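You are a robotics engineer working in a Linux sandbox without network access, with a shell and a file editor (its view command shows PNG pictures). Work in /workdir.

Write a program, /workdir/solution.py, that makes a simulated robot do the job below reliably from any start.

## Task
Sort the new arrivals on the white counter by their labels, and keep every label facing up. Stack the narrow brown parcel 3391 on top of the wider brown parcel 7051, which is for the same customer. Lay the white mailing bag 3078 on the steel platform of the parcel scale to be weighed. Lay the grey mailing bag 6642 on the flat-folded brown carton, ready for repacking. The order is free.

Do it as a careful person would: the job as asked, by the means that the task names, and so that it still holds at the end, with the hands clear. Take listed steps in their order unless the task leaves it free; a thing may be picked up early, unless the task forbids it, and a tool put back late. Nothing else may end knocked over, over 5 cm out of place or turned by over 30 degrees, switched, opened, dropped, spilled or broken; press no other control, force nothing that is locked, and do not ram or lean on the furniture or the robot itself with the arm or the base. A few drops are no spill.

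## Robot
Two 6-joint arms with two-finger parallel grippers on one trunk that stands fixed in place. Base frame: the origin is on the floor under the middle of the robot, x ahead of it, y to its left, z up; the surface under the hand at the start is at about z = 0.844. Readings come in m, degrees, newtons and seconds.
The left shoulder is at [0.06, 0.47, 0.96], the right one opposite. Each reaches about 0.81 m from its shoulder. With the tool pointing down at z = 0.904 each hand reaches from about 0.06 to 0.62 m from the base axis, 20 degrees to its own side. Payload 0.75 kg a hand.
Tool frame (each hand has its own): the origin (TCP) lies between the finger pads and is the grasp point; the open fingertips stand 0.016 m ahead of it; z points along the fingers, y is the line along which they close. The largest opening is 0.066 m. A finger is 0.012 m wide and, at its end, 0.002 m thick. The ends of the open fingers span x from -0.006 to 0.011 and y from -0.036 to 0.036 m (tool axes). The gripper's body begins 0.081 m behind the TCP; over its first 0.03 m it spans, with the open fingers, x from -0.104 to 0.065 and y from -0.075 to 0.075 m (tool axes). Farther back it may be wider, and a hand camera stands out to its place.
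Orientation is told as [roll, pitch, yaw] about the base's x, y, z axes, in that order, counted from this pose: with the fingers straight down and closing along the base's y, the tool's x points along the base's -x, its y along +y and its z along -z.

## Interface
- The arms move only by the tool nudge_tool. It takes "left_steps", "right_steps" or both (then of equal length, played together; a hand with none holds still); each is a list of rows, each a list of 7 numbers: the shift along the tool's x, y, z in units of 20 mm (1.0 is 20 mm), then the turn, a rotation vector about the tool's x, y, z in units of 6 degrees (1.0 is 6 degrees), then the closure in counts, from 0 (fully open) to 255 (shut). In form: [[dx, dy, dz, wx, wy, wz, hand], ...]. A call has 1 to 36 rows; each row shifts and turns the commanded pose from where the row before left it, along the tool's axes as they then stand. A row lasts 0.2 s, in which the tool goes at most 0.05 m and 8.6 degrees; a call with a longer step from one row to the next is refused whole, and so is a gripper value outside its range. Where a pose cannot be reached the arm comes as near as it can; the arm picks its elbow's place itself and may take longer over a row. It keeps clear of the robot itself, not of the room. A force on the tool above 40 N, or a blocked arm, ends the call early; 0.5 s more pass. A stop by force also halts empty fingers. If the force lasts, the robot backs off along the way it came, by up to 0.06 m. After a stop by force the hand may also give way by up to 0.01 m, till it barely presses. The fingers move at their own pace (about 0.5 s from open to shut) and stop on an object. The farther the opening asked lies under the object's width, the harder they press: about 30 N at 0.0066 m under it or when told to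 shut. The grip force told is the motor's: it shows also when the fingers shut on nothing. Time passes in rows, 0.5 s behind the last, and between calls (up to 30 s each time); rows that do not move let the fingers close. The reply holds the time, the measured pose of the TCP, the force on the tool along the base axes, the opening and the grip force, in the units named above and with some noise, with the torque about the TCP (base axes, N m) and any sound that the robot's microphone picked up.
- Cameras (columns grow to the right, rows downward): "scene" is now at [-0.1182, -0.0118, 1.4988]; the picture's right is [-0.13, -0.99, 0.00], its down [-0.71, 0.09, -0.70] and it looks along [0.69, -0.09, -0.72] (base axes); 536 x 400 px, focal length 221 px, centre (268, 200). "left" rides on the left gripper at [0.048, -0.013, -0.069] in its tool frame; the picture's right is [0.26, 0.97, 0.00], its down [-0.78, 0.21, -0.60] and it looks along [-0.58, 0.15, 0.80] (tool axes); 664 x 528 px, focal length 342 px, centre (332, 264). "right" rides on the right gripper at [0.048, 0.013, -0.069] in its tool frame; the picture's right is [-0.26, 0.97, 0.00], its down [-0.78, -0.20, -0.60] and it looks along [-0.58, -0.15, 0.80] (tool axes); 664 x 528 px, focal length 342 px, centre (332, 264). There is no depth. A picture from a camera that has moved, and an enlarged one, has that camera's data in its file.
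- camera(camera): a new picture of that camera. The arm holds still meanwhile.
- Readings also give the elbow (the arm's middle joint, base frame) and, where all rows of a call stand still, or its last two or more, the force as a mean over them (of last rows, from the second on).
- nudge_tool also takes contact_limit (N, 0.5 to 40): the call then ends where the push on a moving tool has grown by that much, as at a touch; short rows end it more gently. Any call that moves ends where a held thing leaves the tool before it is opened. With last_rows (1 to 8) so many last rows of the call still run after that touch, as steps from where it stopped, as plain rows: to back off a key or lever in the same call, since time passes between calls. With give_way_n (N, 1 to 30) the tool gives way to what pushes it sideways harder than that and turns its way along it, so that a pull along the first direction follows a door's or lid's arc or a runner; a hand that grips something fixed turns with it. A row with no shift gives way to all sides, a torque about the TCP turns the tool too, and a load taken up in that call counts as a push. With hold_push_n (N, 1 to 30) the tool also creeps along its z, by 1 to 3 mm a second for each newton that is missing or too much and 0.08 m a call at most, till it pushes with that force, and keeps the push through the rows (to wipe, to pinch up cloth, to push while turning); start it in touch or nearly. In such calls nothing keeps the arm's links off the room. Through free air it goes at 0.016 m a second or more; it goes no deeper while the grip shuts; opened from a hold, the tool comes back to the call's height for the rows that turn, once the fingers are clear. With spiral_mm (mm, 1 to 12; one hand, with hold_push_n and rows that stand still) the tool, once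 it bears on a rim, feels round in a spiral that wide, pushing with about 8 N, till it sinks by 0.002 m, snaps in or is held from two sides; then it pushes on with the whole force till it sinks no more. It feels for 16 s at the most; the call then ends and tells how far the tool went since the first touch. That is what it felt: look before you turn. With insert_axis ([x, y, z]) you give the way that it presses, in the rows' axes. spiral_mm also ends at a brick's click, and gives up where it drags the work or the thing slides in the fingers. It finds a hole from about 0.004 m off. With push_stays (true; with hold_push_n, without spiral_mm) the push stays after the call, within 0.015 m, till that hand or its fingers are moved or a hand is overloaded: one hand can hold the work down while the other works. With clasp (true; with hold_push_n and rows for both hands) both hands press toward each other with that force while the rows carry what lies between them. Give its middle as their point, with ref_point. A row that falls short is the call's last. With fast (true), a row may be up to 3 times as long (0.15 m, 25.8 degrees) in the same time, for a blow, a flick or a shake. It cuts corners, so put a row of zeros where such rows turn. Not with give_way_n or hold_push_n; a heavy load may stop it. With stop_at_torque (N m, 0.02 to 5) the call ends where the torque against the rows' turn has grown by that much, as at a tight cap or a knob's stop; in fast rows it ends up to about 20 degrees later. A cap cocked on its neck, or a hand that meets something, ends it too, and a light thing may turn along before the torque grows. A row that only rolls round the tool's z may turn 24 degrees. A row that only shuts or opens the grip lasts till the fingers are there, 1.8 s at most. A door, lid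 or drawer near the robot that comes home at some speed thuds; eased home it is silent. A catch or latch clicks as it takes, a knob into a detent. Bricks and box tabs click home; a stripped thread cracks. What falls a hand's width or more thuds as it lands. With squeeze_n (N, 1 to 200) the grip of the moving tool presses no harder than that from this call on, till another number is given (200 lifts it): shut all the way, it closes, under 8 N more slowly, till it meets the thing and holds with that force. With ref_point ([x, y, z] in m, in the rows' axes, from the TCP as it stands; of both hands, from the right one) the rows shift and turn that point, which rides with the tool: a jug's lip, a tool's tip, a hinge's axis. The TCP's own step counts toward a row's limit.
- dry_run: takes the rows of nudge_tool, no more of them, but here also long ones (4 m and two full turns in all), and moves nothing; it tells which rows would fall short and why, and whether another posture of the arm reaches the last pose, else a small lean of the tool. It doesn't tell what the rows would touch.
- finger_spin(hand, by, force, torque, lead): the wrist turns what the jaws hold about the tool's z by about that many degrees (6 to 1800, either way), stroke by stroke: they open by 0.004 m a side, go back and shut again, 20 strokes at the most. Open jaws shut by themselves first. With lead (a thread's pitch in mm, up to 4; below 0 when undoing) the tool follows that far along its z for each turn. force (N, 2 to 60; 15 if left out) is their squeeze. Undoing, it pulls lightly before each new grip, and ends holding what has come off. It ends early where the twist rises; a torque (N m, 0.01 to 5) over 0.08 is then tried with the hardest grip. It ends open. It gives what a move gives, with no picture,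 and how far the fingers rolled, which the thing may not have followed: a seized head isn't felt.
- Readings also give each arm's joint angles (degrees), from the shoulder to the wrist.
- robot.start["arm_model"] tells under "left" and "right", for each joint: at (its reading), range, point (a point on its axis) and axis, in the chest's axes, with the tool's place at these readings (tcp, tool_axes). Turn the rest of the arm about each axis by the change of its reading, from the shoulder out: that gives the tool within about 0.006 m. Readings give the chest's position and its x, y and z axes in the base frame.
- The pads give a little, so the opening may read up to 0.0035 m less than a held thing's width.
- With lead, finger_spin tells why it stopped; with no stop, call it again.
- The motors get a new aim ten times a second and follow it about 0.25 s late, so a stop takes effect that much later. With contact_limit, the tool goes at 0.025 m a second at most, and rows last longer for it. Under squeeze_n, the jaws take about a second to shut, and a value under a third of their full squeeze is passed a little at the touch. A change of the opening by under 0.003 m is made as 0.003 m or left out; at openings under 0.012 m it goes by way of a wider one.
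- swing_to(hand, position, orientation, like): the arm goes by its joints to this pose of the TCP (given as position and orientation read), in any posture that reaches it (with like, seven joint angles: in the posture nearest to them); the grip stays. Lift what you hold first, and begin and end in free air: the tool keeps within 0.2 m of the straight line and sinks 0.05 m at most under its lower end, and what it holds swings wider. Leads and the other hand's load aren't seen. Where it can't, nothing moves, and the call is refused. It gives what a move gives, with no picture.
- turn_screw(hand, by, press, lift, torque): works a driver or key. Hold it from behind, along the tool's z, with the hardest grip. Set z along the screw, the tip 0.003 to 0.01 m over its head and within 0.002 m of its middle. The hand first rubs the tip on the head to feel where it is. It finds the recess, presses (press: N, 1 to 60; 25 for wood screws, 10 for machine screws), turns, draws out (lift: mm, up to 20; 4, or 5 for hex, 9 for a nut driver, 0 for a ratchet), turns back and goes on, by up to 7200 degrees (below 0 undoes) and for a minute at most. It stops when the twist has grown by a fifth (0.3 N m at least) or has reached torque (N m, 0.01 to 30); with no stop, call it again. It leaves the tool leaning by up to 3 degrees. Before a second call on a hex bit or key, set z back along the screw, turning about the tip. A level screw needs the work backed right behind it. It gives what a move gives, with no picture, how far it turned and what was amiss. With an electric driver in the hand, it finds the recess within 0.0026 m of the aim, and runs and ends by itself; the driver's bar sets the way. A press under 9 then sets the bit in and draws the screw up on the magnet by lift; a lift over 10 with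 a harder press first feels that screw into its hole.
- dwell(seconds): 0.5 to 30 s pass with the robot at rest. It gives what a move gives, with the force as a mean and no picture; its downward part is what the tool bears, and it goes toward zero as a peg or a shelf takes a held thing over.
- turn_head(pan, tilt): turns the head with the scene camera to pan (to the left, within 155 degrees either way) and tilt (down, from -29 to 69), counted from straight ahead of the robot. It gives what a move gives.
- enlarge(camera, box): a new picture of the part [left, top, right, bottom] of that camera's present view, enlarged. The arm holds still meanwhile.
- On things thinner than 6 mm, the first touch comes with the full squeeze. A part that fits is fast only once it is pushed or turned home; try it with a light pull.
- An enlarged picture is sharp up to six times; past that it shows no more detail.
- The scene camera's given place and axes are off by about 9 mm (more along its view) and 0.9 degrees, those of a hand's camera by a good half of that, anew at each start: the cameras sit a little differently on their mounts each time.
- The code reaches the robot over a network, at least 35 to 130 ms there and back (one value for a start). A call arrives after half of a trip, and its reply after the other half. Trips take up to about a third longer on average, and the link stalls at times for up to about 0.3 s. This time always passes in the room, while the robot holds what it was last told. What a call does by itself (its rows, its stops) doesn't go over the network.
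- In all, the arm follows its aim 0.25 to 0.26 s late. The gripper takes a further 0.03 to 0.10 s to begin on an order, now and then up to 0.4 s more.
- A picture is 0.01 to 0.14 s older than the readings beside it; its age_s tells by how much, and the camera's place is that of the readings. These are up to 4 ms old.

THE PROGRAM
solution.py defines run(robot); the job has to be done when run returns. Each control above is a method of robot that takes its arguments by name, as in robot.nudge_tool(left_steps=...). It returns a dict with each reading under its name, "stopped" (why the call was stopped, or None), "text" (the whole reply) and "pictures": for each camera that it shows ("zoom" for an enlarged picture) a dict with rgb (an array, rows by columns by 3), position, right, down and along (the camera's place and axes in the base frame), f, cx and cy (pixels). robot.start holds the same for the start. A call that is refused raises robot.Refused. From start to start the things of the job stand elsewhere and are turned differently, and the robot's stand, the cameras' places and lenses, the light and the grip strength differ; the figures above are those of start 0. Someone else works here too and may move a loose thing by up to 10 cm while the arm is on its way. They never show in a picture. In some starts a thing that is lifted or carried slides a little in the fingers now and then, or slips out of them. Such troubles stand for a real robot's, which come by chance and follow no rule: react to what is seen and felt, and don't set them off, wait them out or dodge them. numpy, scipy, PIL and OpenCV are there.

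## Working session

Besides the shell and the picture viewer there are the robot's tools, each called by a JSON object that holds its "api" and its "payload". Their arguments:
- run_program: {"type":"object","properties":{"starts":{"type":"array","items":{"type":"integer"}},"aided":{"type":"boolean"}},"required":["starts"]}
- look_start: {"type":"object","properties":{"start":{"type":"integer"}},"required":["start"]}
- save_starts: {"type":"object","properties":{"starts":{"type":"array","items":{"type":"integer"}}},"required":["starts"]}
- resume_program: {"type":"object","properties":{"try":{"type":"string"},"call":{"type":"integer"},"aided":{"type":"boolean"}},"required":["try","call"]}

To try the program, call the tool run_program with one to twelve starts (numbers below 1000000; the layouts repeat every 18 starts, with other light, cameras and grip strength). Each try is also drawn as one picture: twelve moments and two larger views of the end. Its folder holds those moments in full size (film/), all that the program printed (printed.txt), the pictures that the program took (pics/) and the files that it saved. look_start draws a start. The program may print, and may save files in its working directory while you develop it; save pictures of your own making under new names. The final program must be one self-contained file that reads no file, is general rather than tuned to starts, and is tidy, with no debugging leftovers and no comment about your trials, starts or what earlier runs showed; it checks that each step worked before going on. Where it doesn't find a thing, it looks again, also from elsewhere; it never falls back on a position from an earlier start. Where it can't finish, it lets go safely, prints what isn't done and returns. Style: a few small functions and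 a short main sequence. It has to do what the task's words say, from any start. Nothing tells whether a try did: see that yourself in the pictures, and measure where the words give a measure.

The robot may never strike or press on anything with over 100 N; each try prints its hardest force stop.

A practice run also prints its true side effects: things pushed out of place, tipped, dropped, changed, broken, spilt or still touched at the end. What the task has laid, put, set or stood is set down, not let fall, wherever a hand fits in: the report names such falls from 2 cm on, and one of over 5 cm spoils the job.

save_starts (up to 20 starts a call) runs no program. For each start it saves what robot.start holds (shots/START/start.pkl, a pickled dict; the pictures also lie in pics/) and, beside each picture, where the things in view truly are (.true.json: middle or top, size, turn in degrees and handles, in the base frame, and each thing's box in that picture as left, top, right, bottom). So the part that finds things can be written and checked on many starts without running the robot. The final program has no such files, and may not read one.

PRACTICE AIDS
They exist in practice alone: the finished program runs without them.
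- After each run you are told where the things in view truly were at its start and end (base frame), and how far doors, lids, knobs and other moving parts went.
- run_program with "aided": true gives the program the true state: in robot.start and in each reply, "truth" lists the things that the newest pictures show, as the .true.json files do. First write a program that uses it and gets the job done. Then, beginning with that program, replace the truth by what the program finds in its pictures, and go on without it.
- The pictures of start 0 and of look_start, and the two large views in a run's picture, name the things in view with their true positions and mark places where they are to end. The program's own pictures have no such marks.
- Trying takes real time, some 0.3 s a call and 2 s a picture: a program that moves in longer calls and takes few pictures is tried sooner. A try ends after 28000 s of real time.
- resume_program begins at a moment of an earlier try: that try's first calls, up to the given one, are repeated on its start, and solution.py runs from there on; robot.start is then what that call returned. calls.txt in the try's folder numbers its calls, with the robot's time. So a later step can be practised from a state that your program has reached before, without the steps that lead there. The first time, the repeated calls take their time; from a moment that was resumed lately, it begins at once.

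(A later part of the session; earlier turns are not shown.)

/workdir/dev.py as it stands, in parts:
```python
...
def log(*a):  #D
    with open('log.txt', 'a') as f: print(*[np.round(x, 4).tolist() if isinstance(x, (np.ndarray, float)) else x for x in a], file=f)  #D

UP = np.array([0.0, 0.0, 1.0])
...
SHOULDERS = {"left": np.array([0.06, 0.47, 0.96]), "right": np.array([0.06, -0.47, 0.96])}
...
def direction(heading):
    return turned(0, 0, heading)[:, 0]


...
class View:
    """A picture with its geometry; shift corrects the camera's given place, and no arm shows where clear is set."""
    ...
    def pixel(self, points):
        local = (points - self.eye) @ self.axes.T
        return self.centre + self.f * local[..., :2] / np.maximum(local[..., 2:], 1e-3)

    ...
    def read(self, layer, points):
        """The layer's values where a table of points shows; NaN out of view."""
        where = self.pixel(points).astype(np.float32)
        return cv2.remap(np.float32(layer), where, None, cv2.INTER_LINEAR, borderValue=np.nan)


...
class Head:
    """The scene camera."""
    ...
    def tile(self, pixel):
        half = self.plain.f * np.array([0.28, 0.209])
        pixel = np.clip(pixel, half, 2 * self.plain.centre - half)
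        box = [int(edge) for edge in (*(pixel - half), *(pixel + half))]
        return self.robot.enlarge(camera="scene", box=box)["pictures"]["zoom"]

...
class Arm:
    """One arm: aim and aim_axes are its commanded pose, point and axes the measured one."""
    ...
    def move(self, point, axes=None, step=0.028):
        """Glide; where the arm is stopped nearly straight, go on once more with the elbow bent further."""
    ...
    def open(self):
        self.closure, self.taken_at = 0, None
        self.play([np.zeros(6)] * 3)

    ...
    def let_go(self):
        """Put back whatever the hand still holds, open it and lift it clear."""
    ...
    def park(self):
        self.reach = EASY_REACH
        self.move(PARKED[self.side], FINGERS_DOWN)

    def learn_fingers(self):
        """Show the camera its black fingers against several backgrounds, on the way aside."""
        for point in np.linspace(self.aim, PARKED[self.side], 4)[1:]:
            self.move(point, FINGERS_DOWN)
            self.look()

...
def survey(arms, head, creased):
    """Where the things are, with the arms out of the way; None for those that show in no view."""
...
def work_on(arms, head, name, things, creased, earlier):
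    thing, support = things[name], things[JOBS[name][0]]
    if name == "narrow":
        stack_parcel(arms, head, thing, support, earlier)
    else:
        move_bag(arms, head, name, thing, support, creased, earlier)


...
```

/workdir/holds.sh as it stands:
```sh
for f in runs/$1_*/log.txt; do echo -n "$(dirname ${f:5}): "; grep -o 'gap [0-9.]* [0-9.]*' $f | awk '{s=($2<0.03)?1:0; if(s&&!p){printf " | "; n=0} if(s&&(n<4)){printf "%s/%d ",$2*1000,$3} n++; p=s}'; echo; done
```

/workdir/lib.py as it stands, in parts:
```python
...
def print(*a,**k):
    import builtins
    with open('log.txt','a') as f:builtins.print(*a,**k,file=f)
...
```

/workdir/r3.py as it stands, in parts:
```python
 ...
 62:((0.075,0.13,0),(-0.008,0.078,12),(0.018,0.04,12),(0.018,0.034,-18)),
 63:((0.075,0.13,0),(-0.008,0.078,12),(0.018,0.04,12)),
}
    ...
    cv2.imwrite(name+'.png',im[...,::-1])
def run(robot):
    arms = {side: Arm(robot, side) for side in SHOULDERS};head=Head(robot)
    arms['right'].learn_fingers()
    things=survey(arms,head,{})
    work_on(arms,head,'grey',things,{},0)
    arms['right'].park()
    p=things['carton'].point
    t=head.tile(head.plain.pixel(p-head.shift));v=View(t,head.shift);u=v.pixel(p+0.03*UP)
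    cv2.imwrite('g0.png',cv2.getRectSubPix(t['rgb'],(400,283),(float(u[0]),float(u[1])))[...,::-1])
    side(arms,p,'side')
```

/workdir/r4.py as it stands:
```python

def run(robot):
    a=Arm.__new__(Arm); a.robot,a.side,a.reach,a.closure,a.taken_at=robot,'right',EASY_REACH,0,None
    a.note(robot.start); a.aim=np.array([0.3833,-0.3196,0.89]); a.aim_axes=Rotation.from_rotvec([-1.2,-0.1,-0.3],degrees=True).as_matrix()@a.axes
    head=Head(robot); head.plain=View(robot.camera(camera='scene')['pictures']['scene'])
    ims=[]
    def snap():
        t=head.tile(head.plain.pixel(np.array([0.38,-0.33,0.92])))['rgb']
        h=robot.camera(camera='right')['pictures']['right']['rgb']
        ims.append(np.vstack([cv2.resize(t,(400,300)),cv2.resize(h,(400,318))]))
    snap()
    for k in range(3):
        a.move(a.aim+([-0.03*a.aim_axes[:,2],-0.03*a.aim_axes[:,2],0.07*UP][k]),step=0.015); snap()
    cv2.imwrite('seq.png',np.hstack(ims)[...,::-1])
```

{"api": "resume_program", "payload": {"try": "046_start63006", "call": 39}}

```text
start 63006: the program ran to its end; ended at 50 s after 12 calls; force stops 0; side effects: mailer is still touched; picture: runs/048_start63006/film.png
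truly, at the start (base frame, m): parcel middle [0.393, 0.126, 0.881], turned 58.0 degrees; parcel middle [0.66, 0.112, 0.891], turned 47.0 degrees; mailing bag middle [0.624, 0.349, 0.854]; scale platform top [0.399, 0.38, 0.888], turned -90.0 degrees; mailing bag middle [0.638, -0.182, 0.855]; flat-folded carton middle [0.394, -0.308, 0.847], turned -90.0 degrees; scale tare key middle [0.254, 0.3, 0.877], slid to -0.0 (shut 0.0, open 0.002); parcel scale middle [0.37, 0.38, 0.866], turned -90.0 degrees; scale power switch middle [0.255, 0.465, 0.879], turned to 12.0 degrees (shut -12.0, open 12.0)
truly, at the end (base frame, m): parcel middle [0.393, 0.126, 0.881], turned 58.0 degrees; parcel middle [0.66, 0.112, 0.891], turned 47.0 degrees; mailing bag middle [0.624, 0.349, 0.854]; scale platform top [0.399, 0.38, 0.888], turned -90.0 degrees; mailing bag middle [0.455, -0.348, 0.966]; flat-folded carton middle [0.394, -0.308, 0.847], turned -90.0 degrees; scale power switch middle [0.255, 0.465, 0.879], turned to 12.0 degrees (shut -12.0, open 12.0); parcel scale middle [0.37, 0.38, 0.866], turned -90.0 degrees; scale tare key middle [0.254, 0.3, 0.877], slid to -0.0 (shut 0.0, open 0.002)
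truly, parts that move: scale tare key slides from 0 (shut) to 2 (open) mm: -0 at the start, -0 to -0 on the way, -0 at the end; scale power switch turns from -12 (shut) to 12 (open) degrees: 12 at the start, 12 to 12 on the way, 12 at the end
```

View /workdir/runs/048_start63006/seq.png

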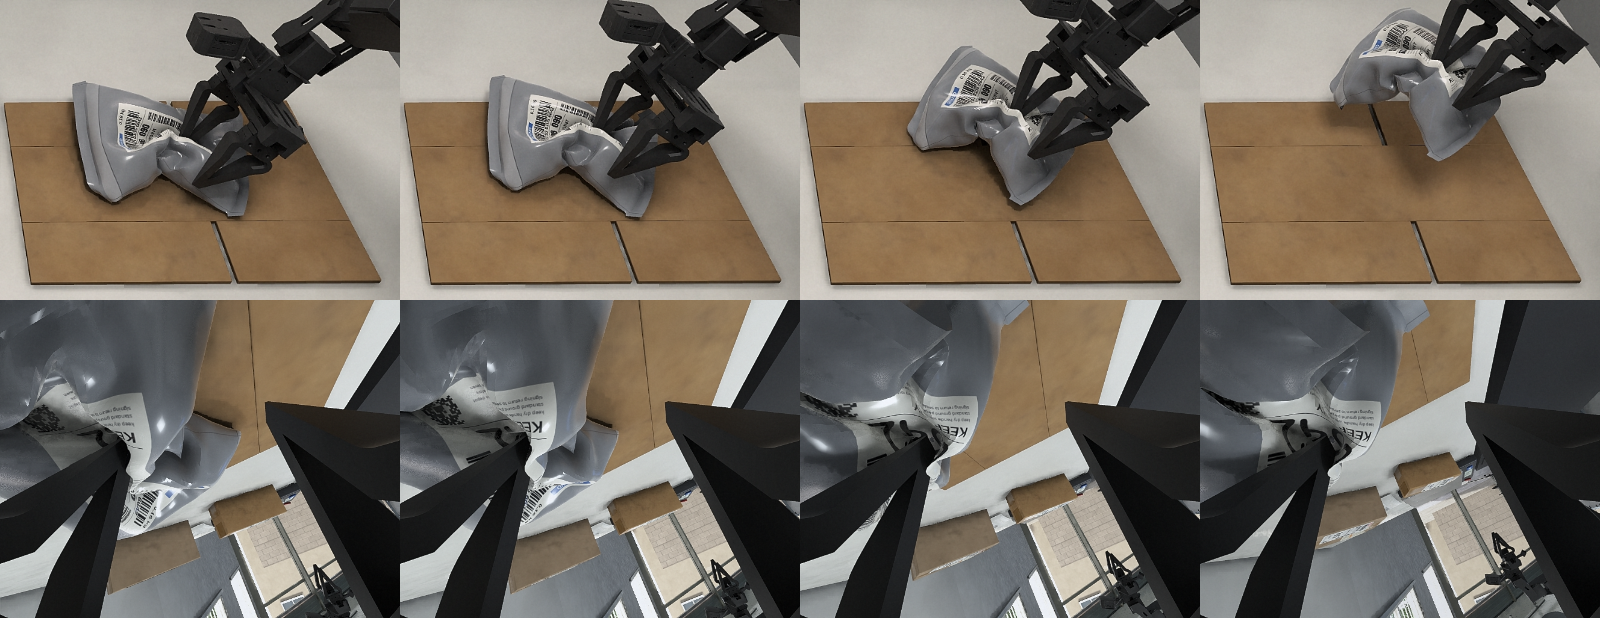

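```bash
cd /workdir && python3 - <<'E'
s=open('r4.py').read()
i=s.index('    for k in range(3):')
s=s[:i]+'''    a.move(a.aim+0.02*UP,step=0.015); snap()
    a.move(a.aim,Rotation.from_rotvec(-35*np.cross(UP,direction(0))*-1,degrees=True).as_matrix()@a.aim_axes); snap()
    a.move(a.aim+0.1*UP); snap()
    cv2.imwrite('seq.png',np.hstack(ims)[...,::-1])
'''
s=s.replace("a.move(a.aim,Rotation.from_rotvec(-35*np.cross(UP,direction(0))*-1,degrees=True).as_matrix()@a.aim_axes)","a.move(a.aim,Rotation.from_rotvec(30*np.cross(a.aim_axes[:,2],-UP)/np.linalg.norm(np.cross(a.aim_axes[:,2],-UP)),degrees=True).as_matrix()@a.aim_axes); print(a.axes[:,2])")
open('r5.py','w').write(s)
E
cat dev.py r5.py > solution.py
```

```text
(no output)
```

{"api": "resume_program", "payload": {"try": "046_start63006", "call": 39}}

```text
start 63006: the program ran to its end; ended at 51 s after 12 calls; force stops 0; side effects: mailer is still touched; picture: runs/049_start63006/film.png
truly, at the start (base frame, m): parcel middle [0.393, 0.126, 0.881], turned 58.0 degrees; parcel middle [0.66, 0.112, 0.891], turned 47.0 degrees; mailing bag middle [0.624, 0.349, 0.854]; scale platform top [0.399, 0.38, 0.888], turned -90.0 degrees; mailing bag middle [0.638, -0.182, 0.855]; flat-folded carton middle [0.394, -0.308, 0.847], turned -90.0 degrees; scale tare key middle [0.254, 0.3, 0.877], slid to -0.0 (shut 0.0, open 0.002); parcel scale middle [0.37, 0.38, 0.866], turned -90.0 degrees; scale power switch middle [0.255, 0.465, 0.879], turned to 12.0 degrees (shut -12.0, open 12.0)
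truly, at the end (base frame, m): parcel middle [0.393, 0.126, 0.881], turned 58.0 degrees; parcel middle [0.66, 0.112, 0.891], turned 47.0 degrees; mailing bag middle [0.624, 0.349, 0.854]; scale platform top [0.399, 0.38, 0.888], turned -90.0 degrees; mailing bag middle [0.438, -0.311, 0.956]; flat-folded carton middle [0.394, -0.308, 0.847], turned -90.0 degrees; scale power switch middle [0.255, 0.465, 0.879], turned to 12.0 degrees (shut -12.0, open 12.0); parcel scale middle [0.37, 0.38, 0.866], turned -90.0 degrees; scale tare key middle [0.254, 0.3, 0.877], slid to -0.0 (shut 0.0, open 0.002)
truly, parts that move: scale tare key slides from 0 (shut) to 2 (open) mm: -0 at the start, -0 to -0 on the way, -0 at the end; scale power switch turns from -12 (shut) to 12 (open) degrees: 12 at the start, 12 to 12 on the way, 12 at the end
[-0.03155347 -0.00178517 -0.99950047]
```

View /workdir/runs/049_start63006/seq.png

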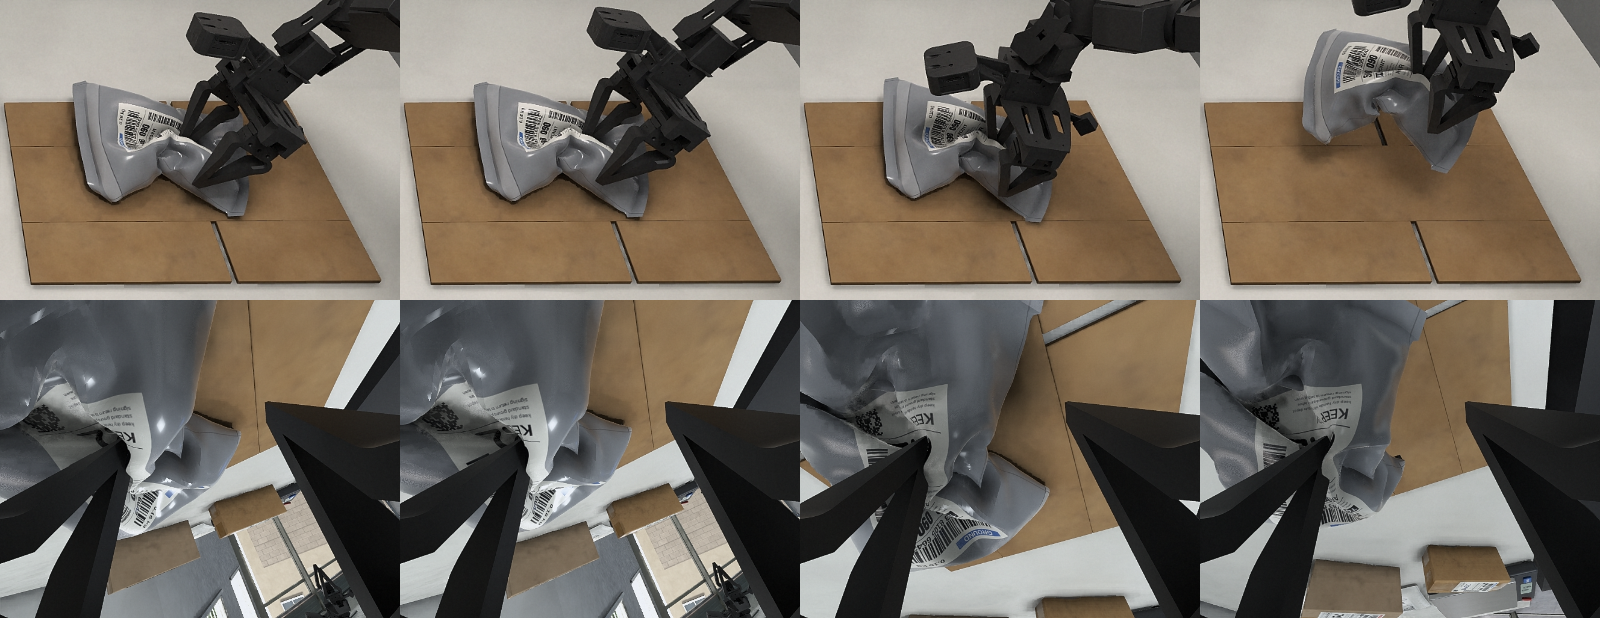

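```bash
cd /workdir && for r in 039 040; do for f in runs/${r}_*/log.txt; do d=$(dirname ${f:5}); n=${d#*start}; echo -n "$d L$((n%18)): "; grep -o 'gap [0-9.]* [0-9.]*' $f | awk '{s=($2<0.035)?1:0; if(s&&!p){printf " | "; n=0} if(s){printf "%s ",$2*1000} n++; p=s}'; echo -n "  lean "; grep '^pinch' $f | sed 's/.*, //;s/)//' | tr '\n' ' '; echo; done; done
python3 - <<'E'
import glob,re,numpy as np
rows=[]
for r in range(30,41):
  for f in glob.glob(f'runs/{r:03d}_start*/log.txt'):
    L=open(f).read()
    def last(k):
        m=re.findall(r'THING %s \[(.*?)\]'%k,L)
        return np.array(eval(m[-1])) if m else None
    w,p,g,c=map(last,('white','platform','grey','carton'))
    if any(x is None for x in (w,p,g,c)): continue
    rows.append((f[5:-8],L.count('\npinch'),np.hypot(*(w-p)[:2]),np.hypot(*(g-c)[:2])))
print(len(rows))
for r in rows:
    if r[1]!=2 or r[2]>0.05 or r[3]>0.06: print(r[0],r[1],round(r[2],3),round(r[3],3))
E
```

```text
039_start116 L8:  | 16.1 11.8 11.8 11.8 11.5 11.2  | 14.3 13.3 13.3 13.6 13.3 13   lean 3 0 
039_start30041 L17:  | 11.6 11.1 11 10.8 10.4 10.3  | 17.8 11.9 12.1 11.9 11.7 11.6   lean 36 42 
039_start30059 L17:  | 11.8 12.2 11.8 11.8 11.8 11.8  | 22.6 21.5 20.4 20.4 12.6 11.8   lean 45 45 
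039_start30095 L17:  | 9.4 9.4 9.7 9.7 9.7 9.2  | 20.4 11.3 11.5 11.5 11.1 10.9   lean 33 30 
039_start40002 L6:  | 17.9 10.4 10.4 10.6 10.4 10.1  | 13.4 12.9 12.9 12.9 12.9 12.9   lean 0 36 
039_start40003 L7:  | 9 9.4 9 9 9 9  | 13.8 12.6 12.6 12.4 12.2 12.2   lean 0 18 
039_start40004 L8:  | 16.8 9.5 9.5 9.2 8.8 8.5  | 11.2 9.5 9.2 8.5 9.5 9.5   lean 12 0 
039_start40016 L2:  | 9.6 6.7 6 2.2 1 0.7  | 13.9 10.3 10.8 10.8 9.4 10.3   lean 21 0 
039_start40018 L4:  | 12.2 11.6 11.6 11.6 10.1 8.6  | 11.6 8.8 8.9 8.9 9 9   lean 21 0 
039_start40019 L5:  | 10.9 10.1 10.1 10.1 10.1 10.1  | 13.6 11.2 11.5 11.5 11.5 11.5   lean 27 45 
039_start40020 L6:  | 19.1  | 12.1 11.3 11.3 10.9 10.1 10.1  | 12.1 11.7 12.1 11.7 11.7 11.7   lean 0 42 
039_start40022 L8:  | 12.2 12 12.2 10.8 11.2 10.4  | 11.4 9.7 9.7 9.1 9.5 9.7   lean 6 0 
040_start50004 L0:  | 10.7 9.9 10 10 9 9.9  | 7.3 3.2 3.2 3.2 3.2 3.2   lean 15 0 
040_start50005 L1:  | 10.5 10.1 9.7 9.7 9.7 9.7  | 14.4 13.3 12.9 12.9 12.1 12.5   lean 0 12 
040_start50006 L2:  | 16.8 11.5 11.5 11.5 11.5 11.5  | 12.6 11.5 11.2 11.5 11.5 11.5   lean 24 0 
040_start50007 L3:  | 21 10.4 8.4 2.7 2.1 2  | 20.2 11.9 12 12 11.6 11.8   lean 0 24 
040_start50008 L4:  | 10.6 10.3 10.3 10.3 9.9 9.5  | 9.5 9.1 9.5 8.7 8.7 9.1   lean 21 0 
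040_start50011 L7:  | 9.6 9 9 9 9 9  | 14.3 13.9 13 9.3 2.8 2.8   lean 0 15 
040_start50013 L9:  | 11.4 9.9 9.9 9.9 7.2 7.6  | 13.3 12.9 12.9 12.5 12.5 12.2   lean 0 3 
040_start50014 L10:  | 12.2 11.8 11.8 11.8 11.5 11.5  | 11.4 9.3 9.4 9.1 1.3 1.4   lean 0 12 
040_start50015 L11:  | 20.7 19.3 18.5 12.1 11 10.6  | 14.8 13.7 13.7 13.1 11.2 11.5   lean 0 3 
040_start50016 L12:  | 12.2 11.4 11.4 11 10.6 10.6  | 13.3 11.8 11 11.4 8 4.9   lean 0 0 
040_start50018 L14:  | 19.2 18.2 18.4 17.8 17.6 10.6  | 14 11 11 11.6 10.8 10.6   lean 0 0 
040_start50019 L15:  | 15.7 8.5 9.2 8.8 9.4 9.1  | 14 13.7 13.5 13.1 12.6 10.9   lean 0 0 
65
035_start108 3 0.032 0.022
035_start116 3 0.017 0.022
035_start111 3 0.051 0.035
035_start113 2 0.056 0.02
035_start112 3 0.002 0.021
035_start110 3 0.003 0.233
036_start125 3 0.016 0.01
037_start30005 3 0.004 0.049
037_start30101 3 0.026 0.027
038_start30005 2 0.056 0.02
```

```bash
cd /workdir && python3 - <<'E'
s=open('r3.py').read()
i=s.index('def run(robot):')
s=s[:i]+'''def run(robot):
    arms = {side: Arm(robot, side) for side in SHOULDERS};head=Head(robot)
    for a in arms.values(): a.learn_fingers()
    things=survey(arms,head,{})
    ims=[]
    for name,sup,sd in (('white','platform','left'),('grey','carton','right')):
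        try: work_on(arms,head,name,things,{},0)
        except Setback as e:
            print(name,e); arms[sd].let_go()
        arms[sd].park()
        p=things[sup].point
        t=head.tile(head.plain.pixel(p-head.shift));v=View(t,head.shift);u=v.pixel(p+0.03*UP)
        ims.append(cv2.resize(cv2.getRectSubPix(t['rgb'],(380,300),(float(u[0]),float(u[1]))),(266,210),interpolation=cv2.INTER_AREA))
    cv2.imwrite('g0.png',np.hstack(ims)[...,::-1])
'''
s=s.replace(" 63:((0.075"," 64:((0.075,0.13,0),(-0.008,0.078,0),(0.018,0.04,0)),\n 63:((0.075")
open('r6.py','w').write(s)
open('g0.py','w').write('''import glob,cv2,numpy as np,os,sys
ims=[]
for r in sys.argv[1:]:
  for d in sorted(glob.glob(f'runs/{r}_start*')):
    if not os.path.exists(d+'/g0.png'): continue
    im=cv2.imread(d+'/g0.png'); cv2.putText(im,d[5:]+' L%d'%(int(d.split('start')[1])%18),(5,16),0,0.55,(0,0,255),2); ims.append(im)
while len(ims)%3: ims.append(ims[0]*0)
cv2.imwrite('v/g.png',np.vstack([np.hstack(ims[i:i+3]) for i in range(0,len(ims),3)]))
''')
E
cat dev.py r6.py > solution.py
```

```text
(no output)
```

{"api": "run_program", "payload": {"starts": [61021,61022,61023,61025,61026,61027,61029,61030,61032,61033,61035,61037]}}

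```text
start 61021: the program ran to its end; ended at 90 s after 69 calls; force stops 0; side effects: none; picture: runs/050_start61021/film.png
truly, at the start (base frame, m): parcel middle [0.466, 0.11, 0.881], turned -46.0 degrees; parcel middle [0.679, 0.057, 0.891], turned -68.0 degrees; mailing bag middle [0.624, 0.298, 0.854]; scale platform top [0.399, 0.33, 0.888], turned -90.0 degrees; mailing bag middle [0.638, -0.232, 0.855]; flat-folded carton middle [0.396, -0.331, 0.847], turned -77.0 degrees; scale tare key middle [0.254, 0.25, 0.877], slid to -0.0 (shut 0.0, open 0.002); parcel scale middle [0.37, 0.33, 0.866], turned -90.0 degrees; scale power switch middle [0.255, 0.415, 0.879], turned to 12.0 degrees (shut -12.0, open 12.0)
truly, at the end (base frame, m): parcel middle [0.466, 0.11, 0.881], turned -46.0 degrees; parcel middle [0.679, 0.057, 0.891], turned -68.0 degrees; mailing bag middle [0.383, 0.318, 0.907]; scale platform top [0.399, 0.33, 0.888], turned -90.0 degrees; mailing bag middle [0.393, -0.335, 0.877]; flat-folded carton middle [0.396, -0.331, 0.847], turned -77.0 degrees; scale power switch middle [0.255, 0.415, 0.879], turned to 12.0 degrees (shut -12.0, open 12.0); parcel scale middle [0.37, 0.33, 0.866], turned -90.0 degrees; scale tare key middle [0.254, 0.25, 0.877], slid to -0.0 (shut 0.0, open 0.002)
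truly, parts that move: scale tare key slides from 0 (shut) to 2 (open) mm: -0 at the start, -0 to -0 on the way, -0 at the end; scale power switch turns from -12 (shut) to 12 (open) degrees: 12 at the start, 12 to 12 on the way, 12 at the end

start 61022: the program ran to its end; ended at 91 s after 76 calls; force stops 0; side effects: none; picture: runs/050_start61022/film.png
truly, at the start (base frame, m): parcel middle [0.309, -0.114, 0.881], turned 157.0 degrees; parcel middle [0.531, -0.09, 0.891], turned 164.0 degrees; mailing bag middle [0.624, 0.148, 0.854]; scale platform top [0.399, 0.18, 0.888], turned -90.0 degrees; mailing bag middle [0.638, -0.382, 0.855]; flat-folded carton middle [0.413, -0.419, 0.847], turned -85.0 degrees; scale tare key middle [0.254, 0.1, 0.877], slid to -0.0 (shut 0.0, open 0.002); parcel scale middle [0.37, 0.18, 0.866], turned -90.0 degrees; scale power switch middle [0.255, 0.265, 0.879], turned to 12.0 degrees (shut -12.0, open 12.0)
truly, at the end (base frame, m): parcel middle [0.309, -0.114, 0.881], turned 157.0 degrees; parcel middle [0.531, -0.09, 0.891], turned 164.0 degrees; mailing bag middle [0.411, 0.172, 0.916]; mailing bag middle [0.471, -0.397, 0.895]; flat-folded carton middle [0.413, -0.419, 0.847], turned -85.0 degrees; scale power switch middle [0.255, 0.265, 0.879], turned to 12.0 degrees (shut -12.0, open 12.0); parcel scale middle [0.37, 0.18, 0.866], turned -90.0 degrees; scale tare key middle [0.254, 0.1, 0.877], slid to -0.0 (shut 0.0, open 0.002)
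truly, parts that move: scale tare key slides from 0 (shut) to 2 (open) mm: -0 at the start, -0 to -0 on the way, -0 at the end; scale power switch turns from -12 (shut) to 12 (open) degrees: 12 at the start, 12 to 12 on the way, 12 at the end

start 61023: the program ran to its end; ended at 87 s after 68 calls; force stops 0; side effects: none; picture: runs/050_start61023/film.png
truly, at the start (base frame, m): parcel middle [0.308, 0.119, 0.881], turned -46.0 degrees; parcel middle [0.656, 0.138, 0.891], turned 90.0 degrees; mailing bag middle [0.624, 0.348, 0.854]; scale platform top [0.399, 0.38, 0.888], turned -90.0 degrees; mailing bag middle [0.639, -0.184, 0.854]; flat-folded carton middle [0.421, -0.277, 0.847], turned 114.0 degrees; scale tare key middle [0.254, 0.3, 0.877], slid to -0.0 (shut 0.0, open 0.002); parcel scale middle [0.37, 0.38, 0.866], turned -90.0 degrees; scale power switch middle [0.255, 0.465, 0.879], turned to 12.0 degrees (shut -12.0, open 12.0)
truly, at the end (base frame, m): parcel middle [0.308, 0.119, 0.881], turned -46.0 degrees; parcel middle [0.656, 0.138, 0.891], turned 90.0 degrees; mailing bag middle [0.397, 0.384, 0.904]; scale platform top [0.399, 0.38, 0.888], turned -90.0 degrees; mailing bag middle [0.406, -0.255, 0.881]; flat-folded carton middle [0.419, -0.278, 0.847], turned 114.0 degrees; scale power switch middle [0.255, 0.465, 0.879], turned to 12.0 degrees (shut -12.0, open 12.0); parcel scale middle [0.37, 0.38, 0.866], turned -90.0 degrees; scale tare key middle [0.254, 0.3, 0.877], slid to -0.0 (shut 0.0, open 0.002)
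truly, parts that move: scale tare key slides from 0 (shut) to 2 (open) mm: -0 at the start, -0 to -0 on the way, -0 at the end; scale power switch turns from -12 (shut) to 12 (open) degrees: 12 at the start, 12 to 12 on the way, 12 at the end

start 61025: the program ran to its end; ended at 88 s after 66 calls; force stops 0; side effects: none; picture: runs/050_start61025/film.png
truly, at the start (base frame, m): parcel middle [0.369, 0.084, 0.881], turned 74.0 degrees; parcel middle [0.651, 0.141, 0.891], turned 88.0 degrees; mailing bag middle [0.674, 0.349, 0.854]; scale platform top [0.449, 0.38, 0.888], turned -90.0 degrees; mailing bag middle [0.688, -0.182, 0.855]; flat-folded carton middle [0.46, -0.226, 0.847], turned -86.0 degrees; scale tare key middle [0.304, 0.3, 0.877], slid to -0.0 (shut 0.0, open 0.002); parcel scale middle [0.42, 0.38, 0.866], turned -90.0 degrees; scale power switch middle [0.305, 0.465, 0.879], turned to 12.0 degrees (shut -12.0, open 12.0)
truly, at the end (base frame, m): parcel middle [0.369, 0.084, 0.881], turned 74.0 degrees; parcel middle [0.651, 0.141, 0.891], turned 88.0 degrees; mailing bag middle [0.475, 0.38, 0.916]; scale platform top [0.449, 0.38, 0.888], turned -90.0 degrees; mailing bag middle [0.5, -0.202, 0.873]; flat-folded carton middle [0.46, -0.226, 0.847], turned -86.0 degrees; scale power switch middle [0.305, 0.465, 0.879], turned to 12.0 degrees (shut -12.0, open 12.0); scale tare key middle [0.304, 0.3, 0.877], slid to -0.0 (shut 0.0, open 0.002); parcel scale middle [0.42, 0.38, 0.866], turned -90.0 degrees
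truly, parts that move: scale tare key slides from 0 (shut) to 2 (open) mm: -0 at the start, -0 to -0 on the way, -0 at the end; scale power switch turns from -12 (shut) to 12 (open) degrees: 12 at the start, 12 to 12 on the way, 12 at the end

start 61026: the program ran to its end; ended at 90 s after 72 calls; force stops 0; side effects: none; picture: runs/050_start61026/film.png
truly, at the start (base frame, m): parcel middle [0.393, 0.126, 0.881], turned 58.0 degrees; parcel middle [0.66, 0.112, 0.891], turned 47.0 degrees; mailing bag middle [0.624, 0.349, 0.854]; scale platform top [0.399, 0.38, 0.888], turned -90.0 degrees; mailing bag middle [0.638, -0.182, 0.855]; flat-folded carton middle [0.394, -0.308, 0.847], turned -90.0 degrees; scale tare key middle [0.254, 0.3, 0.877], slid to -0.0 (shut 0.0, open 0.002); parcel scale middle [0.37, 0.38, 0.866], turned -90.0 degrees; scale power switch middle [0.255, 0.465, 0.879], turned to 12.0 degrees (shut -12.0, open 12.0)
truly, at the end (base frame, m): parcel middle [0.393, 0.126, 0.881], turned 58.0 degrees; parcel middle [0.66, 0.112, 0.891], turned 47.0 degrees; mailing bag middle [0.42, 0.377, 0.908]; scale platform top [0.399, 0.38, 0.888], turned -90.0 degrees; mailing bag middle [0.428, -0.3, 0.876]; flat-folded carton middle [0.394, -0.308, 0.847], turned -90.0 degrees; scale power switch middle [0.255, 0.465, 0.879], turned to 12.0 degrees (shut -12.0, open 12.0); parcel scale middle [0.37, 0.38, 0.866], turned -90.0 degrees; scale tare key middle [0.254, 0.3, 0.877], slid to -0.0 (shut 0.0, open 0.002)
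truly, parts that move: scale tare key slides from 0 (shut) to 2 (open) mm: -0 at the start, -0 to -0 on the way, -0 at the end; scale power switch turns from -12 (shut) to 12 (open) degrees: 12 at the start, 12 to 12 on the way, 12 at the end

start 61027: the program ran to its end; ended at 90 s after 70 calls; force stops 0; side effects: none; picture: runs/050_start61027/film.png
truly, at the start (base frame, m): parcel middle [0.403, 0.067, 0.881], turned -96.0 degrees; parcel middle [0.655, 0.071, 0.891], turned 1.0 degrees; mailing bag middle [0.624, 0.299, 0.854]; scale platform top [0.399, 0.33, 0.888], turned -90.0 degrees; mailing bag middle [0.638, -0.232, 0.855]; flat-folded carton middle [0.392, -0.323, 0.847], turned -94.0 degrees; scale tare key middle [0.254, 0.25, 0.877], slid to -0.0 (shut 0.0, open 0.002); parcel scale middle [0.37, 0.33, 0.866], turned -90.0 degrees; scale power switch middle [0.255, 0.415, 0.879], turned to 12.0 degrees (shut -12.0, open 12.0)
truly, at the end (base frame, m): parcel middle [0.403, 0.067, 0.881], turned -96.0 degrees; parcel middle [0.655, 0.071, 0.891], turned 1.0 degrees; mailing bag middle [0.447, 0.323, 0.913]; scale platform top [0.399, 0.33, 0.888], turned -90.0 degrees; mailing bag middle [0.399, -0.316, 0.88]; flat-folded carton middle [0.392, -0.323, 0.847], turned -94.0 degrees; scale power switch middle [0.255, 0.415, 0.879], turned to 12.0 degrees (shut -12.0, open 12.0); parcel scale middle [0.37, 0.33, 0.866], turned -90.0 degrees; scale tare key middle [0.254, 0.25, 0.877], slid to -0.0 (shut 0.0, open 0.002)
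truly, parts that move: scale tare key slides from 0 (shut) to 2 (open) mm: -0 at the start, -0 to -0 on the way, -0 at the end; scale power switch turns from -12 (shut) to 12 (open) degrees: 12 at the start, 12 to 12 on the way, 12 at the end

start 61029: the program ran to its end; ended at 88 s after 70 calls; force stops 0; side effects: none; picture: runs/050_start61029/film.png
truly, at the start (base frame, m): parcel middle [0.395, 0.002, 0.881], turned -148.0 degrees; parcel middle [0.649, 0.04, 0.891], turned 95.0 degrees; mailing bag middle [0.624, 0.248, 0.854]; scale platform top [0.399, 0.28, 0.888], turned -90.0 degrees; mailing bag middle [0.638, -0.282, 0.855]; flat-folded carton middle [0.4, -0.317, 0.847], turned 93.0 degrees; scale tare key middle [0.254, 0.2, 0.877], slid to -0.0 (shut 0.0, open 0.002); parcel scale middle [0.37, 0.28, 0.866], turned -90.0 degrees; scale power switch middle [0.255, 0.365, 0.879], turned to 12.0 degrees (shut -12.0, open 12.0)
truly, at the end (base frame, m): parcel middle [0.395, 0.002, 0.881], turned -148.0 degrees; parcel middle [0.649, 0.04, 0.891], turned 95.0 degrees; mailing bag middle [0.391, 0.282, 0.91]; scale platform top [0.399, 0.28, 0.888], turned -90.0 degrees; mailing bag middle [0.388, -0.313, 0.876]; flat-folded carton middle [0.4, -0.317, 0.847], turned 93.0 degrees; scale power switch middle [0.255, 0.365, 0.879], turned to 12.0 degrees (shut -12.0, open 12.0); parcel scale middle [0.37, 0.28, 0.866], turned -90.0 degrees; scale tare key middle [0.254, 0.2, 0.877], slid to -0.0 (shut 0.0, open 0.002)
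truly, parts that move: scale tare key slides from 0 (shut) to 2 (open) mm: -0 at the start, -0 to -0 on the way, -0 at the end; scale power switch turns from -12 (shut) to 12 (open) degrees: 12 at the start, 12 to 12 on the way, 12 at the end

start 61030: the program ran to its end; ended at 85 s after 69 calls; force stops 0; side effects: none; picture: runs/050_start61030/film.png
truly, at the start (base frame, m): parcel middle [0.322, 0.017, 0.881], turned -62.0 degrees; parcel middle [0.623, 0.003, 0.891], turned 114.0 degrees; mailing bag middle [0.624, 0.249, 0.854]; scale platform top [0.399, 0.28, 0.888], turned -90.0 degrees; mailing bag middle [0.639, -0.285, 0.855]; flat-folded carton middle [0.427, -0.333, 0.847], turned -91.0 degrees; scale tare key middle [0.254, 0.2, 0.877], slid to -0.0 (shut 0.0, open 0.002); parcel scale middle [0.37, 0.28, 0.866], turned -90.0 degrees; scale power switch middle [0.255, 0.365, 0.879], turned to 12.0 degrees (shut -12.0, open 12.0)
truly, at the end (base frame, m): parcel middle [0.322, 0.017, 0.881], turned -62.0 degrees; parcel middle [0.623, 0.003, 0.891], turned 114.0 degrees; mailing bag middle [0.426, 0.283, 0.908]; scale platform top [0.399, 0.28, 0.888], turned -90.0 degrees; mailing bag middle [0.43, -0.326, 0.874]; flat-folded carton middle [0.426, -0.333, 0.847], turned -91.0 degrees; scale power switch middle [0.255, 0.365, 0.879], turned to 12.0 degrees (shut -12.0, open 12.0); parcel scale middle [0.37, 0.28, 0.866], turned -90.0 degrees; scale tare key middle [0.254, 0.2, 0.877], slid to -0.0 (shut 0.0, open 0.002)
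truly, parts that move: scale tare key slides from 0 (shut) to 2 (open) mm: -0 at the start, -0 to -0 on the way, -0 at the end; scale power switch turns from -12 (shut) to 12 (open) degrees: 12 at the start, 12 to 12 on the way, 12 at the end

start 61032: the program ran to its end; ended at 90 s after 74 calls; force stops 0; side effects: none; picture: runs/050_start61032/film.png
truly, at the start (base frame, m): parcel middle [0.321, 0.046, 0.881], turned 17.0 degrees; parcel middle [0.575, 0.01, 0.891], turned -125.0 degrees; mailing bag middle [0.624, 0.248, 0.854]; scale platform top [0.399, 0.28, 0.888], turned -90.0 degrees; mailing bag middle [0.638, -0.282, 0.855]; flat-folded carton middle [0.412, -0.315, 0.847], turned 95.0 degrees; scale tare key middle [0.254, 0.2, 0.877], slid to -0.0 (shut 0.0, open 0.002); parcel scale middle [0.37, 0.28, 0.866], turned -90.0 degrees; scale power switch middle [0.255, 0.365, 0.879], turned to 12.0 degrees (shut -12.0, open 12.0)
truly, at the end (base frame, m): parcel middle [0.321, 0.046, 0.881], turned 17.0 degrees; parcel middle [0.575, 0.01, 0.891], turned -125.0 degrees; mailing bag middle [0.426, 0.26, 0.91]; mailing bag middle [0.405, -0.31, 0.871]; flat-folded carton middle [0.409, -0.315, 0.847], turned 96.0 degrees; scale power switch middle [0.255, 0.365, 0.879], turned to 12.0 degrees (shut -12.0, open 12.0); parcel scale middle [0.37, 0.28, 0.866], turned -90.0 degrees; scale tare key middle [0.254, 0.2, 0.877], slid to -0.0 (shut 0.0, open 0.002)
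truly, parts that move: scale tare key slides from 0 (shut) to 2 (open) mm: -0 at the start, -0 to -0 on the way, -0 at the end; scale power switch turns from -12 (shut) to 12 (open) degrees: 12 at the start, 12 to 12 on the way, 12 at the end

start 61033: the program ran to its end; ended at 91 s after 70 calls; force stops 0; side effects: none; picture: runs/050_start61033/film.png
truly, at the start (base frame, m): parcel middle [0.32, 0.077, 0.881], turned -59.0 degrees; parcel middle [0.563, 0.009, 0.891], turned -94.0 degrees; mailing bag middle [0.624, 0.249, 0.854]; scale platform top [0.399, 0.28, 0.888], turned -90.0 degrees; mailing bag middle [0.638, -0.282, 0.855]; flat-folded carton middle [0.417, -0.352, 0.847], turned -79.0 degrees; scale tare key middle [0.254, 0.2, 0.877], slid to -0.0 (shut 0.0, open 0.002); parcel scale middle [0.37, 0.28, 0.866], turned -90.0 degrees; scale power switch middle [0.255, 0.365, 0.879], turned to 12.0 degrees (shut -12.0, open 12.0)
truly, at the end (base frame, m): parcel middle [0.32, 0.077, 0.881], turned -59.0 degrees; parcel middle [0.563, 0.009, 0.891], turned -94.0 degrees; mailing bag middle [0.401, 0.268, 0.906]; mailing bag middle [0.423, -0.349, 0.877]; flat-folded carton middle [0.417, -0.352, 0.847], turned -79.0 degrees; scale power switch middle [0.255, 0.365, 0.879], turned to 12.0 degrees (shut -12.0, open 12.0); parcel scale middle [0.37, 0.28, 0.866], turned -90.0 degrees; scale tare key middle [0.254, 0.2, 0.877], slid to -0.0 (shut 0.0, open 0.002)
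truly, parts that move: scale tare key slides from 0 (shut) to 2 (open) mm: -0 at the start, -0 to -0 on the way, -0 at the end; scale power switch turns from -12 (shut) to 12 (open) degrees: 12 at the start, 12 to 12 on the way, 12 at the end

start 61035: the program ran to its end; ended at 86 s after 68 calls; force stops 0; side effects: none; picture: runs/050_start61035/film.png
truly, at the start (base frame, m): parcel middle [0.398, 0.061, 0.881], turned -33.0 degrees; parcel middle [0.656, 0.034, 0.891], turned 74.0 degrees; mailing bag middle [0.624, 0.248, 0.854]; scale platform top [0.399, 0.28, 0.888], turned -90.0 degrees; mailing bag middle [0.638, -0.282, 0.855]; flat-folded carton middle [0.407, -0.285, 0.847], turned -84.0 degrees; scale tare key middle [0.254, 0.2, 0.877], slid to -0.0 (shut 0.0, open 0.002); parcel scale middle [0.37, 0.28, 0.866], turned -90.0 degrees; scale power switch middle [0.255, 0.365, 0.879], turned to 12.0 degrees (shut -12.0, open 12.0)
truly, at the end (base frame, m): parcel middle [0.398, 0.061, 0.881], turned -33.0 degrees; parcel middle [0.656, 0.034, 0.891], turned 74.0 degrees; mailing bag middle [0.388, 0.273, 0.907]; scale platform top [0.399, 0.28, 0.888], turned -90.0 degrees; mailing bag middle [0.396, -0.271, 0.874]; flat-folded carton middle [0.407, -0.285, 0.847], turned -84.0 degrees; scale power switch middle [0.255, 0.365, 0.879], turned to 12.0 degrees (shut -12.0, open 12.0); parcel scale middle [0.37, 0.28, 0.866], turned -90.0 degrees; scale tare key middle [0.254, 0.2, 0.877], slid to -0.0 (shut 0.0, open 0.002)
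truly, parts that move: scale tare key slides from 0 (shut) to 2 (open) mm: -0 at the start, -0 to -0 on the way, -0 at the end; scale power switch turns from -12 (shut) to 12 (open) degrees: 12 at the start, 12 to 12 on the way, 12 at the end

start 61037: the program ran to its end; ended at 79 s after 61 calls; force stops 1, the hardest at 40 N; side effects: none; picture: runs/050_start61037/film.png
truly, at the start (base frame, m): parcel middle [0.409, -0.015, 0.881], turned -24.0 degrees; parcel middle [0.63, 0.013, 0.891], turned 10.0 degrees; mailing bag middle [0.674, 0.248, 0.854]; scale platform top [0.449, 0.28, 0.888], turned -90.0 degrees; mailing bag middle [0.689, -0.283, 0.855]; flat-folded carton middle [0.467, -0.418, 0.847], turned -95.0 degrees; scale tare key middle [0.304, 0.2, 0.877], slid to -0.0 (shut 0.0, open 0.002); parcel scale middle [0.42, 0.28, 0.866], turned -90.0 degrees; scale power switch middle [0.305, 0.365, 0.879], turned to 12.0 degrees (shut -12.0, open 12.0)
truly, at the end (base frame, m): parcel middle [0.409, -0.015, 0.881], turned -24.0 degrees; parcel middle [0.63, 0.013, 0.891], turned 10.0 degrees; mailing bag middle [0.674, 0.248, 0.854]; scale platform top [0.449, 0.28, 0.888], turned -90.0 degrees; mailing bag middle [0.395, -0.433, 0.871]; flat-folded carton middle [0.446, -0.424, 0.847], turned -90.0 degrees; scale power switch middle [0.305, 0.365, 0.879], turned to 12.0 degrees (shut -12.0, open 12.0); parcel scale middle [0.42, 0.28, 0.866], turned -90.0 degrees; scale tare key middle [0.304, 0.2, 0.877], slid to -0.0 (shut 0.0, open 0.002)
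truly, parts that move: scale tare key slides from 0 (shut) to 2 (open) mm: -0 at the start, -0 to -0 on the way, -0 at the end; scale power switch turns from -12 (shut) to 12 (open) degrees: 12 at the start, 12 to 12 on the way, 12 at the end
white the fingers missed the white bag
```

```bash
cd /workdir && python3 g0.py 050; bash holds.sh 050; grep -v '  patch' runs/050_start61037/log.txt | sed -n '20,75p' | cut -c1-190
```

```text
050_start61021:  | 8.8/28 8.2/26 8.2/25 8.2/25  | 13.3/33 9.5/29 9.2/28 9.2/28 
050_start61022:  | 7.4/30 7.9/32 7.9/32 7.9/31  | 10.8/33 8.3/31 7.9/30 7.9/30 
050_start61023:  | 12/23 10.8/20 10.6/20 10.6/19  | 13.2/21 12.7/19 12.5/19 12.3/19 
050_start61025:  | 17.5/27 13.7/15 11/26 11.4/27  | 10.6/28 11/29 10.6/29 10.6/29 
050_start61026:  | 12.5/31 11.7/28 11.4/27 11.4/28  | 11.2/29 9.9/24 9.9/24 9.9/24 
050_start61027:  | 12.3/23 11.4/20 11.1/19 11.1/19  | 15/25 10.8/16 11.4/18 11.4/18 
050_start61029:  | 11.8/30 10.5/26 10.2/25 10.5/25  | 13.3/32 12.4/30 11.5/27 10.9/25 
050_start61030:  | 20/32 18.9/29 18.6/28 18.9/29  | 20.9/32 19.8/27 10.8/28 10.8/28 
050_start61032:  | 19.9/30 16.2/31 16.4/32 16.4/31  | 11.3/25 11.5/26 12/27 12/28 
050_start61033:  | 7.1/28 6.5/26 6.5/25 6.5/26  | 12.6/32 8.8/29 8.8/28 8.8/28 
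050_start61035:  | 11.1/31 10.7/30 9.9/30 10.7/30  | 13.7/30 13/29 12.8/29 10.7/22 
050_start61037:  | 0/24 0/24  | 20.7/32 19.6/33 19.6/33 19.6/32 
find_box 0.36 0.85 [0.4253, -0.42, 0.8501, 0.0, 0.0, -95.2464] 0.9131
THING narrow [0.372, -0.0138, 0.918] 65.8808
THING wide [0.5945, 0.0167, 0.938] 99.1303
THING white [0.632, 0.255, 0.87] 90.0
THING platform [0.4101, 0.2935, 0.888] 89.3379
THING grey [0.643, -0.279, 0.87] 90.0
THING carton [0.4254, -0.4201, 0.85] -95.2464
pinch -90.0 (np.float64(0.0), np.float64(-89.99999999999999), 0)
  l 21.7 aim [0.5551, 0.2684, 0.99] err [-0.4, 3.5, 5.7] [-0.8, 0.1, 0.7] F [-11.7, 5.5, -0.5] gap 0.0661 0.1 q [22, 39, 0, 44, 1, 97, -68]  
look [-9.1583, -2.2735, 11.4465]
  l 23.6 aim [0.5783, 0.259, 0.92] err [-0.2, 1.9, 5.8] [-0.7, 0.2, 0.6] F [-14.9, 6.7, 0.9] gap 0.0661 0.0 q [22, 46, 0, 43, 1, 90, -68]  
glance [-0.0216, 0.0, 0.0232]
bag [0.632, 0.255, 0.87] glance [0.633, 0.235, 0.87] 90.0
look [-8.7751, -2.3742, 11.4916]
bag [0.632, 0.255, 0.87] hand [0.67, 0.2703, 0.87] 90.0
  l 25.3 aim [0.5726, 0.2753, 0.955] err [-0.1, -1.8, -22.7] [0.1, 2.3, 0.4] F [8.7, -3.8, -5.1] gap 0.0661 0.1 q [21, 46, 0, 43, 1, 93, -69]  
  l 26.9 aim [0.5831, 0.2713, 0.92] err [-1.9, -1.1, 3.8] [-0.6, 0.4, 0.3] F [-25.8, 9.2, -2.9] gap 0.0661 0.2 q [21, 47, 0, 43, 1, 90, -69]  
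  l 28.9 aim [0.5943, 0.2671, 0.87] err [0.6, -2.4, 35.6] [-1.6, -1.8, -0.5] F [-29.1, 11.3, 22.7] gap 0.0661 0.0 q [21, 49, 0, 42, 1, 86, -70]  
  l 30.1 aim [0.5943, 0.2671, 0.866] err [1.0, -2.4, 40.6] [-1.7, -2.0, -0.5] F [0.3, 0.2, 2.7] gap 0.0661 0.0 q [21, 49, 0, 43, 1, 86, -70] stopped in row 1 (left hand): the force on the to
  l 31.6 aim [0.5953, 0.2647, 0.9066] err [-0.1, 0.0, 0.1] [0.0, 0.0, 0.0] F [-15.4, 6.1, -2.8] gap 0.0 24.4 q [21, 49, 0, 43, 1, 86, -70]  
  l 35.0 aim [0.5291, 0.2897, 1.068] err [2.8, -1.3, -13.2] [0.3, 0.8, -0.0] F [26.7, -9.5, 8.6] gap 0.0 24.3 q [21, 32, 0, 45, 1, 102, -70]  
glance [-0.0216, 0.0, 0.0232]
  l 36.8 aim [0.5291, 0.2897, 1.068] err [1.5, -1.1, -13.7] [0.3, 1.0, -0.0] F [29.7, -10.6, 10.2] gap 0.0659 0.0 q [21, 32, 0, 45, 1, 102, -70]  
  l 37.9 aim [0.5291, 0.2897, 1.068] err [1.5, -1.1, -13.7] [0.3, 1.0, -0.0] F [28.3, -9.7, 10.2] gap 0.0659 0.1 q [21, 32, 0, 45, 1, 102, -70]  
  l 38.7 aim [0.5279, 0.2901, 1.07] err [1.9, -1.2, -15.1] [0.4, 1.2, -0.0] F [11.4, -3.8, -2.6] gap 0.0659 0.1 q [21, 32, 0, 45, 1, 102, -70]  
  l 42.7 aim [0.27, 0.47, 1.12] err [1.5, 0.0, -0.6] [-0.6, -0.8, -0.7] F [11.2, -0.4, 6.8] gap 0.0659 0.1 q [-1, -27, 0, 105, 1, 102, -1]  
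pinch 90.0 (np.float64(0.05), np.float64(90.00000000000001), 3)
  r 46.8 aim [0.5673, -0.2904, 0.99] err [0.7, -3.1, -3.4] [0.2, 0.9, -0.9] F [-27.1, -9.4, -8.2] gap 0.0661 0.0 q [18, 40, 0, 43, 3, 97, -71]  
look [-2.0407, 4.1878, 3.8924]
  r 48.7 aim [0.5909, -0.2825, 0.92] err [0.5, -2.5, -3.1] [0.1, 1.1, -0.7] F [-26.4, -8.4, -4.0] gap 0.0661 0.2 q [18, 48, 0, 42, 3, 90, -71]  
glance [-0.0216, 0.0, 0.0232]
bag [0.643, -0.279, 0.87] glance [0.644, -0.259, 0.87] 90.0
look [-1.7159, 4.6353, 3.9931]
bag [0.643, -0.279, 0.87] hand [0.6906, -0.2958, 0.87] 90.0
  r 50.6 aim [0.5844, -0.2989, 0.955] err [1.2, -0.3, -25.7] [-0.4, 2.8, -0.5] F [4.4, 1.6, -6.2] gap 0.0661 0.0 q [17, 47, 0, 42, 3, 93, -73]  
  r 52.2 aim [0.5951, -0.2956, 0.92] err [0.6, -0.7, -2.4] [0.2, 1.0, -0.5] F [-19.9, -5.6, -1.4] gap 0.0661 0.0 q [17, 48, 0, 42, 3, 90, -73]  
  r 54.4 aim [0.6065, -0.2921, 0.87] err [2.8, 0.2, 4.8] [0.5, -0.2, -0.3] F [1.5, 0.3, 5.9] gap 0.0661 0.0 q [17, 52, 0, 42, 3, 85, -73]  
  r 55.2 aim [0.6065, -0.2921, 0.866] err [3.2, 0.4, 3.7] [0.5, -0.1, -0.3] F [0.7, -0.8, 5.4] gap 0.0661 0.1 q [17, 53, 0, 42, 3, 84, -73]  
  r 56.0 aim [0.6065, -0.2921, 0.862] err [3.3, 0.0, 4.0] [0.5, -0.1, -0.2] F [5.3, 0.6, 9.6] gap 0.0661 0.1 q [17, 53, 0, 42, 3, 84, -73]  
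  r 56.8 aim [0.6065, -0.2921, 0.858] err [3.6, 0.1, 8.0] [0.5, -0.2, -0.2] F [10.4, 2.5, 13.5] gap 0.0661 0.4 q [17, 53, 0, 42, 3, 83, -73]  
  r 57.5 aim [0.6065, -0.2921, 0.854] err [3.9, 0.2, 12.2] [0.6, -0.3, -0.2] F [18.6, 5.2, 20.4] gap 0.0661 0.1 q [17, 53, 0, 43, 3, 83, -73]  
  r 59.1 aim [0.6065, -0.2921, 0.854] err [6.4, 1.2, 9.6] [0.8, -0.9, -0.5] F [18.8, 5.5, 15.5] gap 0.0207 32.9 q [17, 53, 0, 43, 3, 82, -73]  
  r 62.7 aim [0.5531, -0.3085, 1.03] err [5.6, 0.8, -25.3] [-0.3, 2.5, -0.2] F [10.6, 4.2, -5.2] gap 0.0196 33.1 q [17, 38, 0, 43, 3, 100, -72]  
  r 65.3 aim [0.4302, -0.425, 1.02] err [3.4, 1.9, -11.6] [0.4, 1.9, -0.1] F [17.8, 2.9, 2.3] gap 0.0196 33.5 q [5, 5, 0, 94, 4, 83, -85]  
  r 66.7 aim [0.4202, -0.425, 0.98] err [3.3, 0.1, -9.6] [0.4, 1.8, 0.0] F [16.1, 1.4, 1.1] gap 0.0196 32.9 q [5, 5, 0, 102, 4, 75, -86]  
  r 69.1 aim [0.3372, -0.425, 0.928] err [1.4, -0.6, -5.7] [0.4, 1.2, 0.2] F [15.1, 1.6, 0.2] gap 0.0193 33.0 q [7, -7, 0, 126, 4, 62, -85]  
  r 70.5 aim [0.3632, -0.425, 0.89] err [3.2, 1.8, 2.4] [1.0, -0.1, -0.5] F [1.7, -0.1, 7.9] gap 0.0185 32.7 q [7, -7, 0, 133, 3, 41, -85]  
  r 72.7 aim [0.3632, -0.425, 0.89] err [3.6, 2.3, 2.5] [1.0, -0.4, -0.0] F [5.1, 2.4, 2.8] gap 0.0659 0.0 q [7, -7, 0, 133, 4, 41, -85]  
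  r 74.3 aim [0.3632, -0.425, 1.01] err [0.6, 1.5, -13.1] [0.7, 1.6, 0.3] F [0.1, 1.2, -8.2] gap 0.0659 0.1 q [7, -15, 0, 119, 3, 65, -84]  
  r 78.3 aim [0.27, -0.47, 1.12] err [5.4, -1.9, -8.2] [0.7, 1.1, 0.2] F [1.3, 0.9, -8.9] gap 0.0659 0.1 q [-1, -26, 0, 105, 1, 102, -1]  
```

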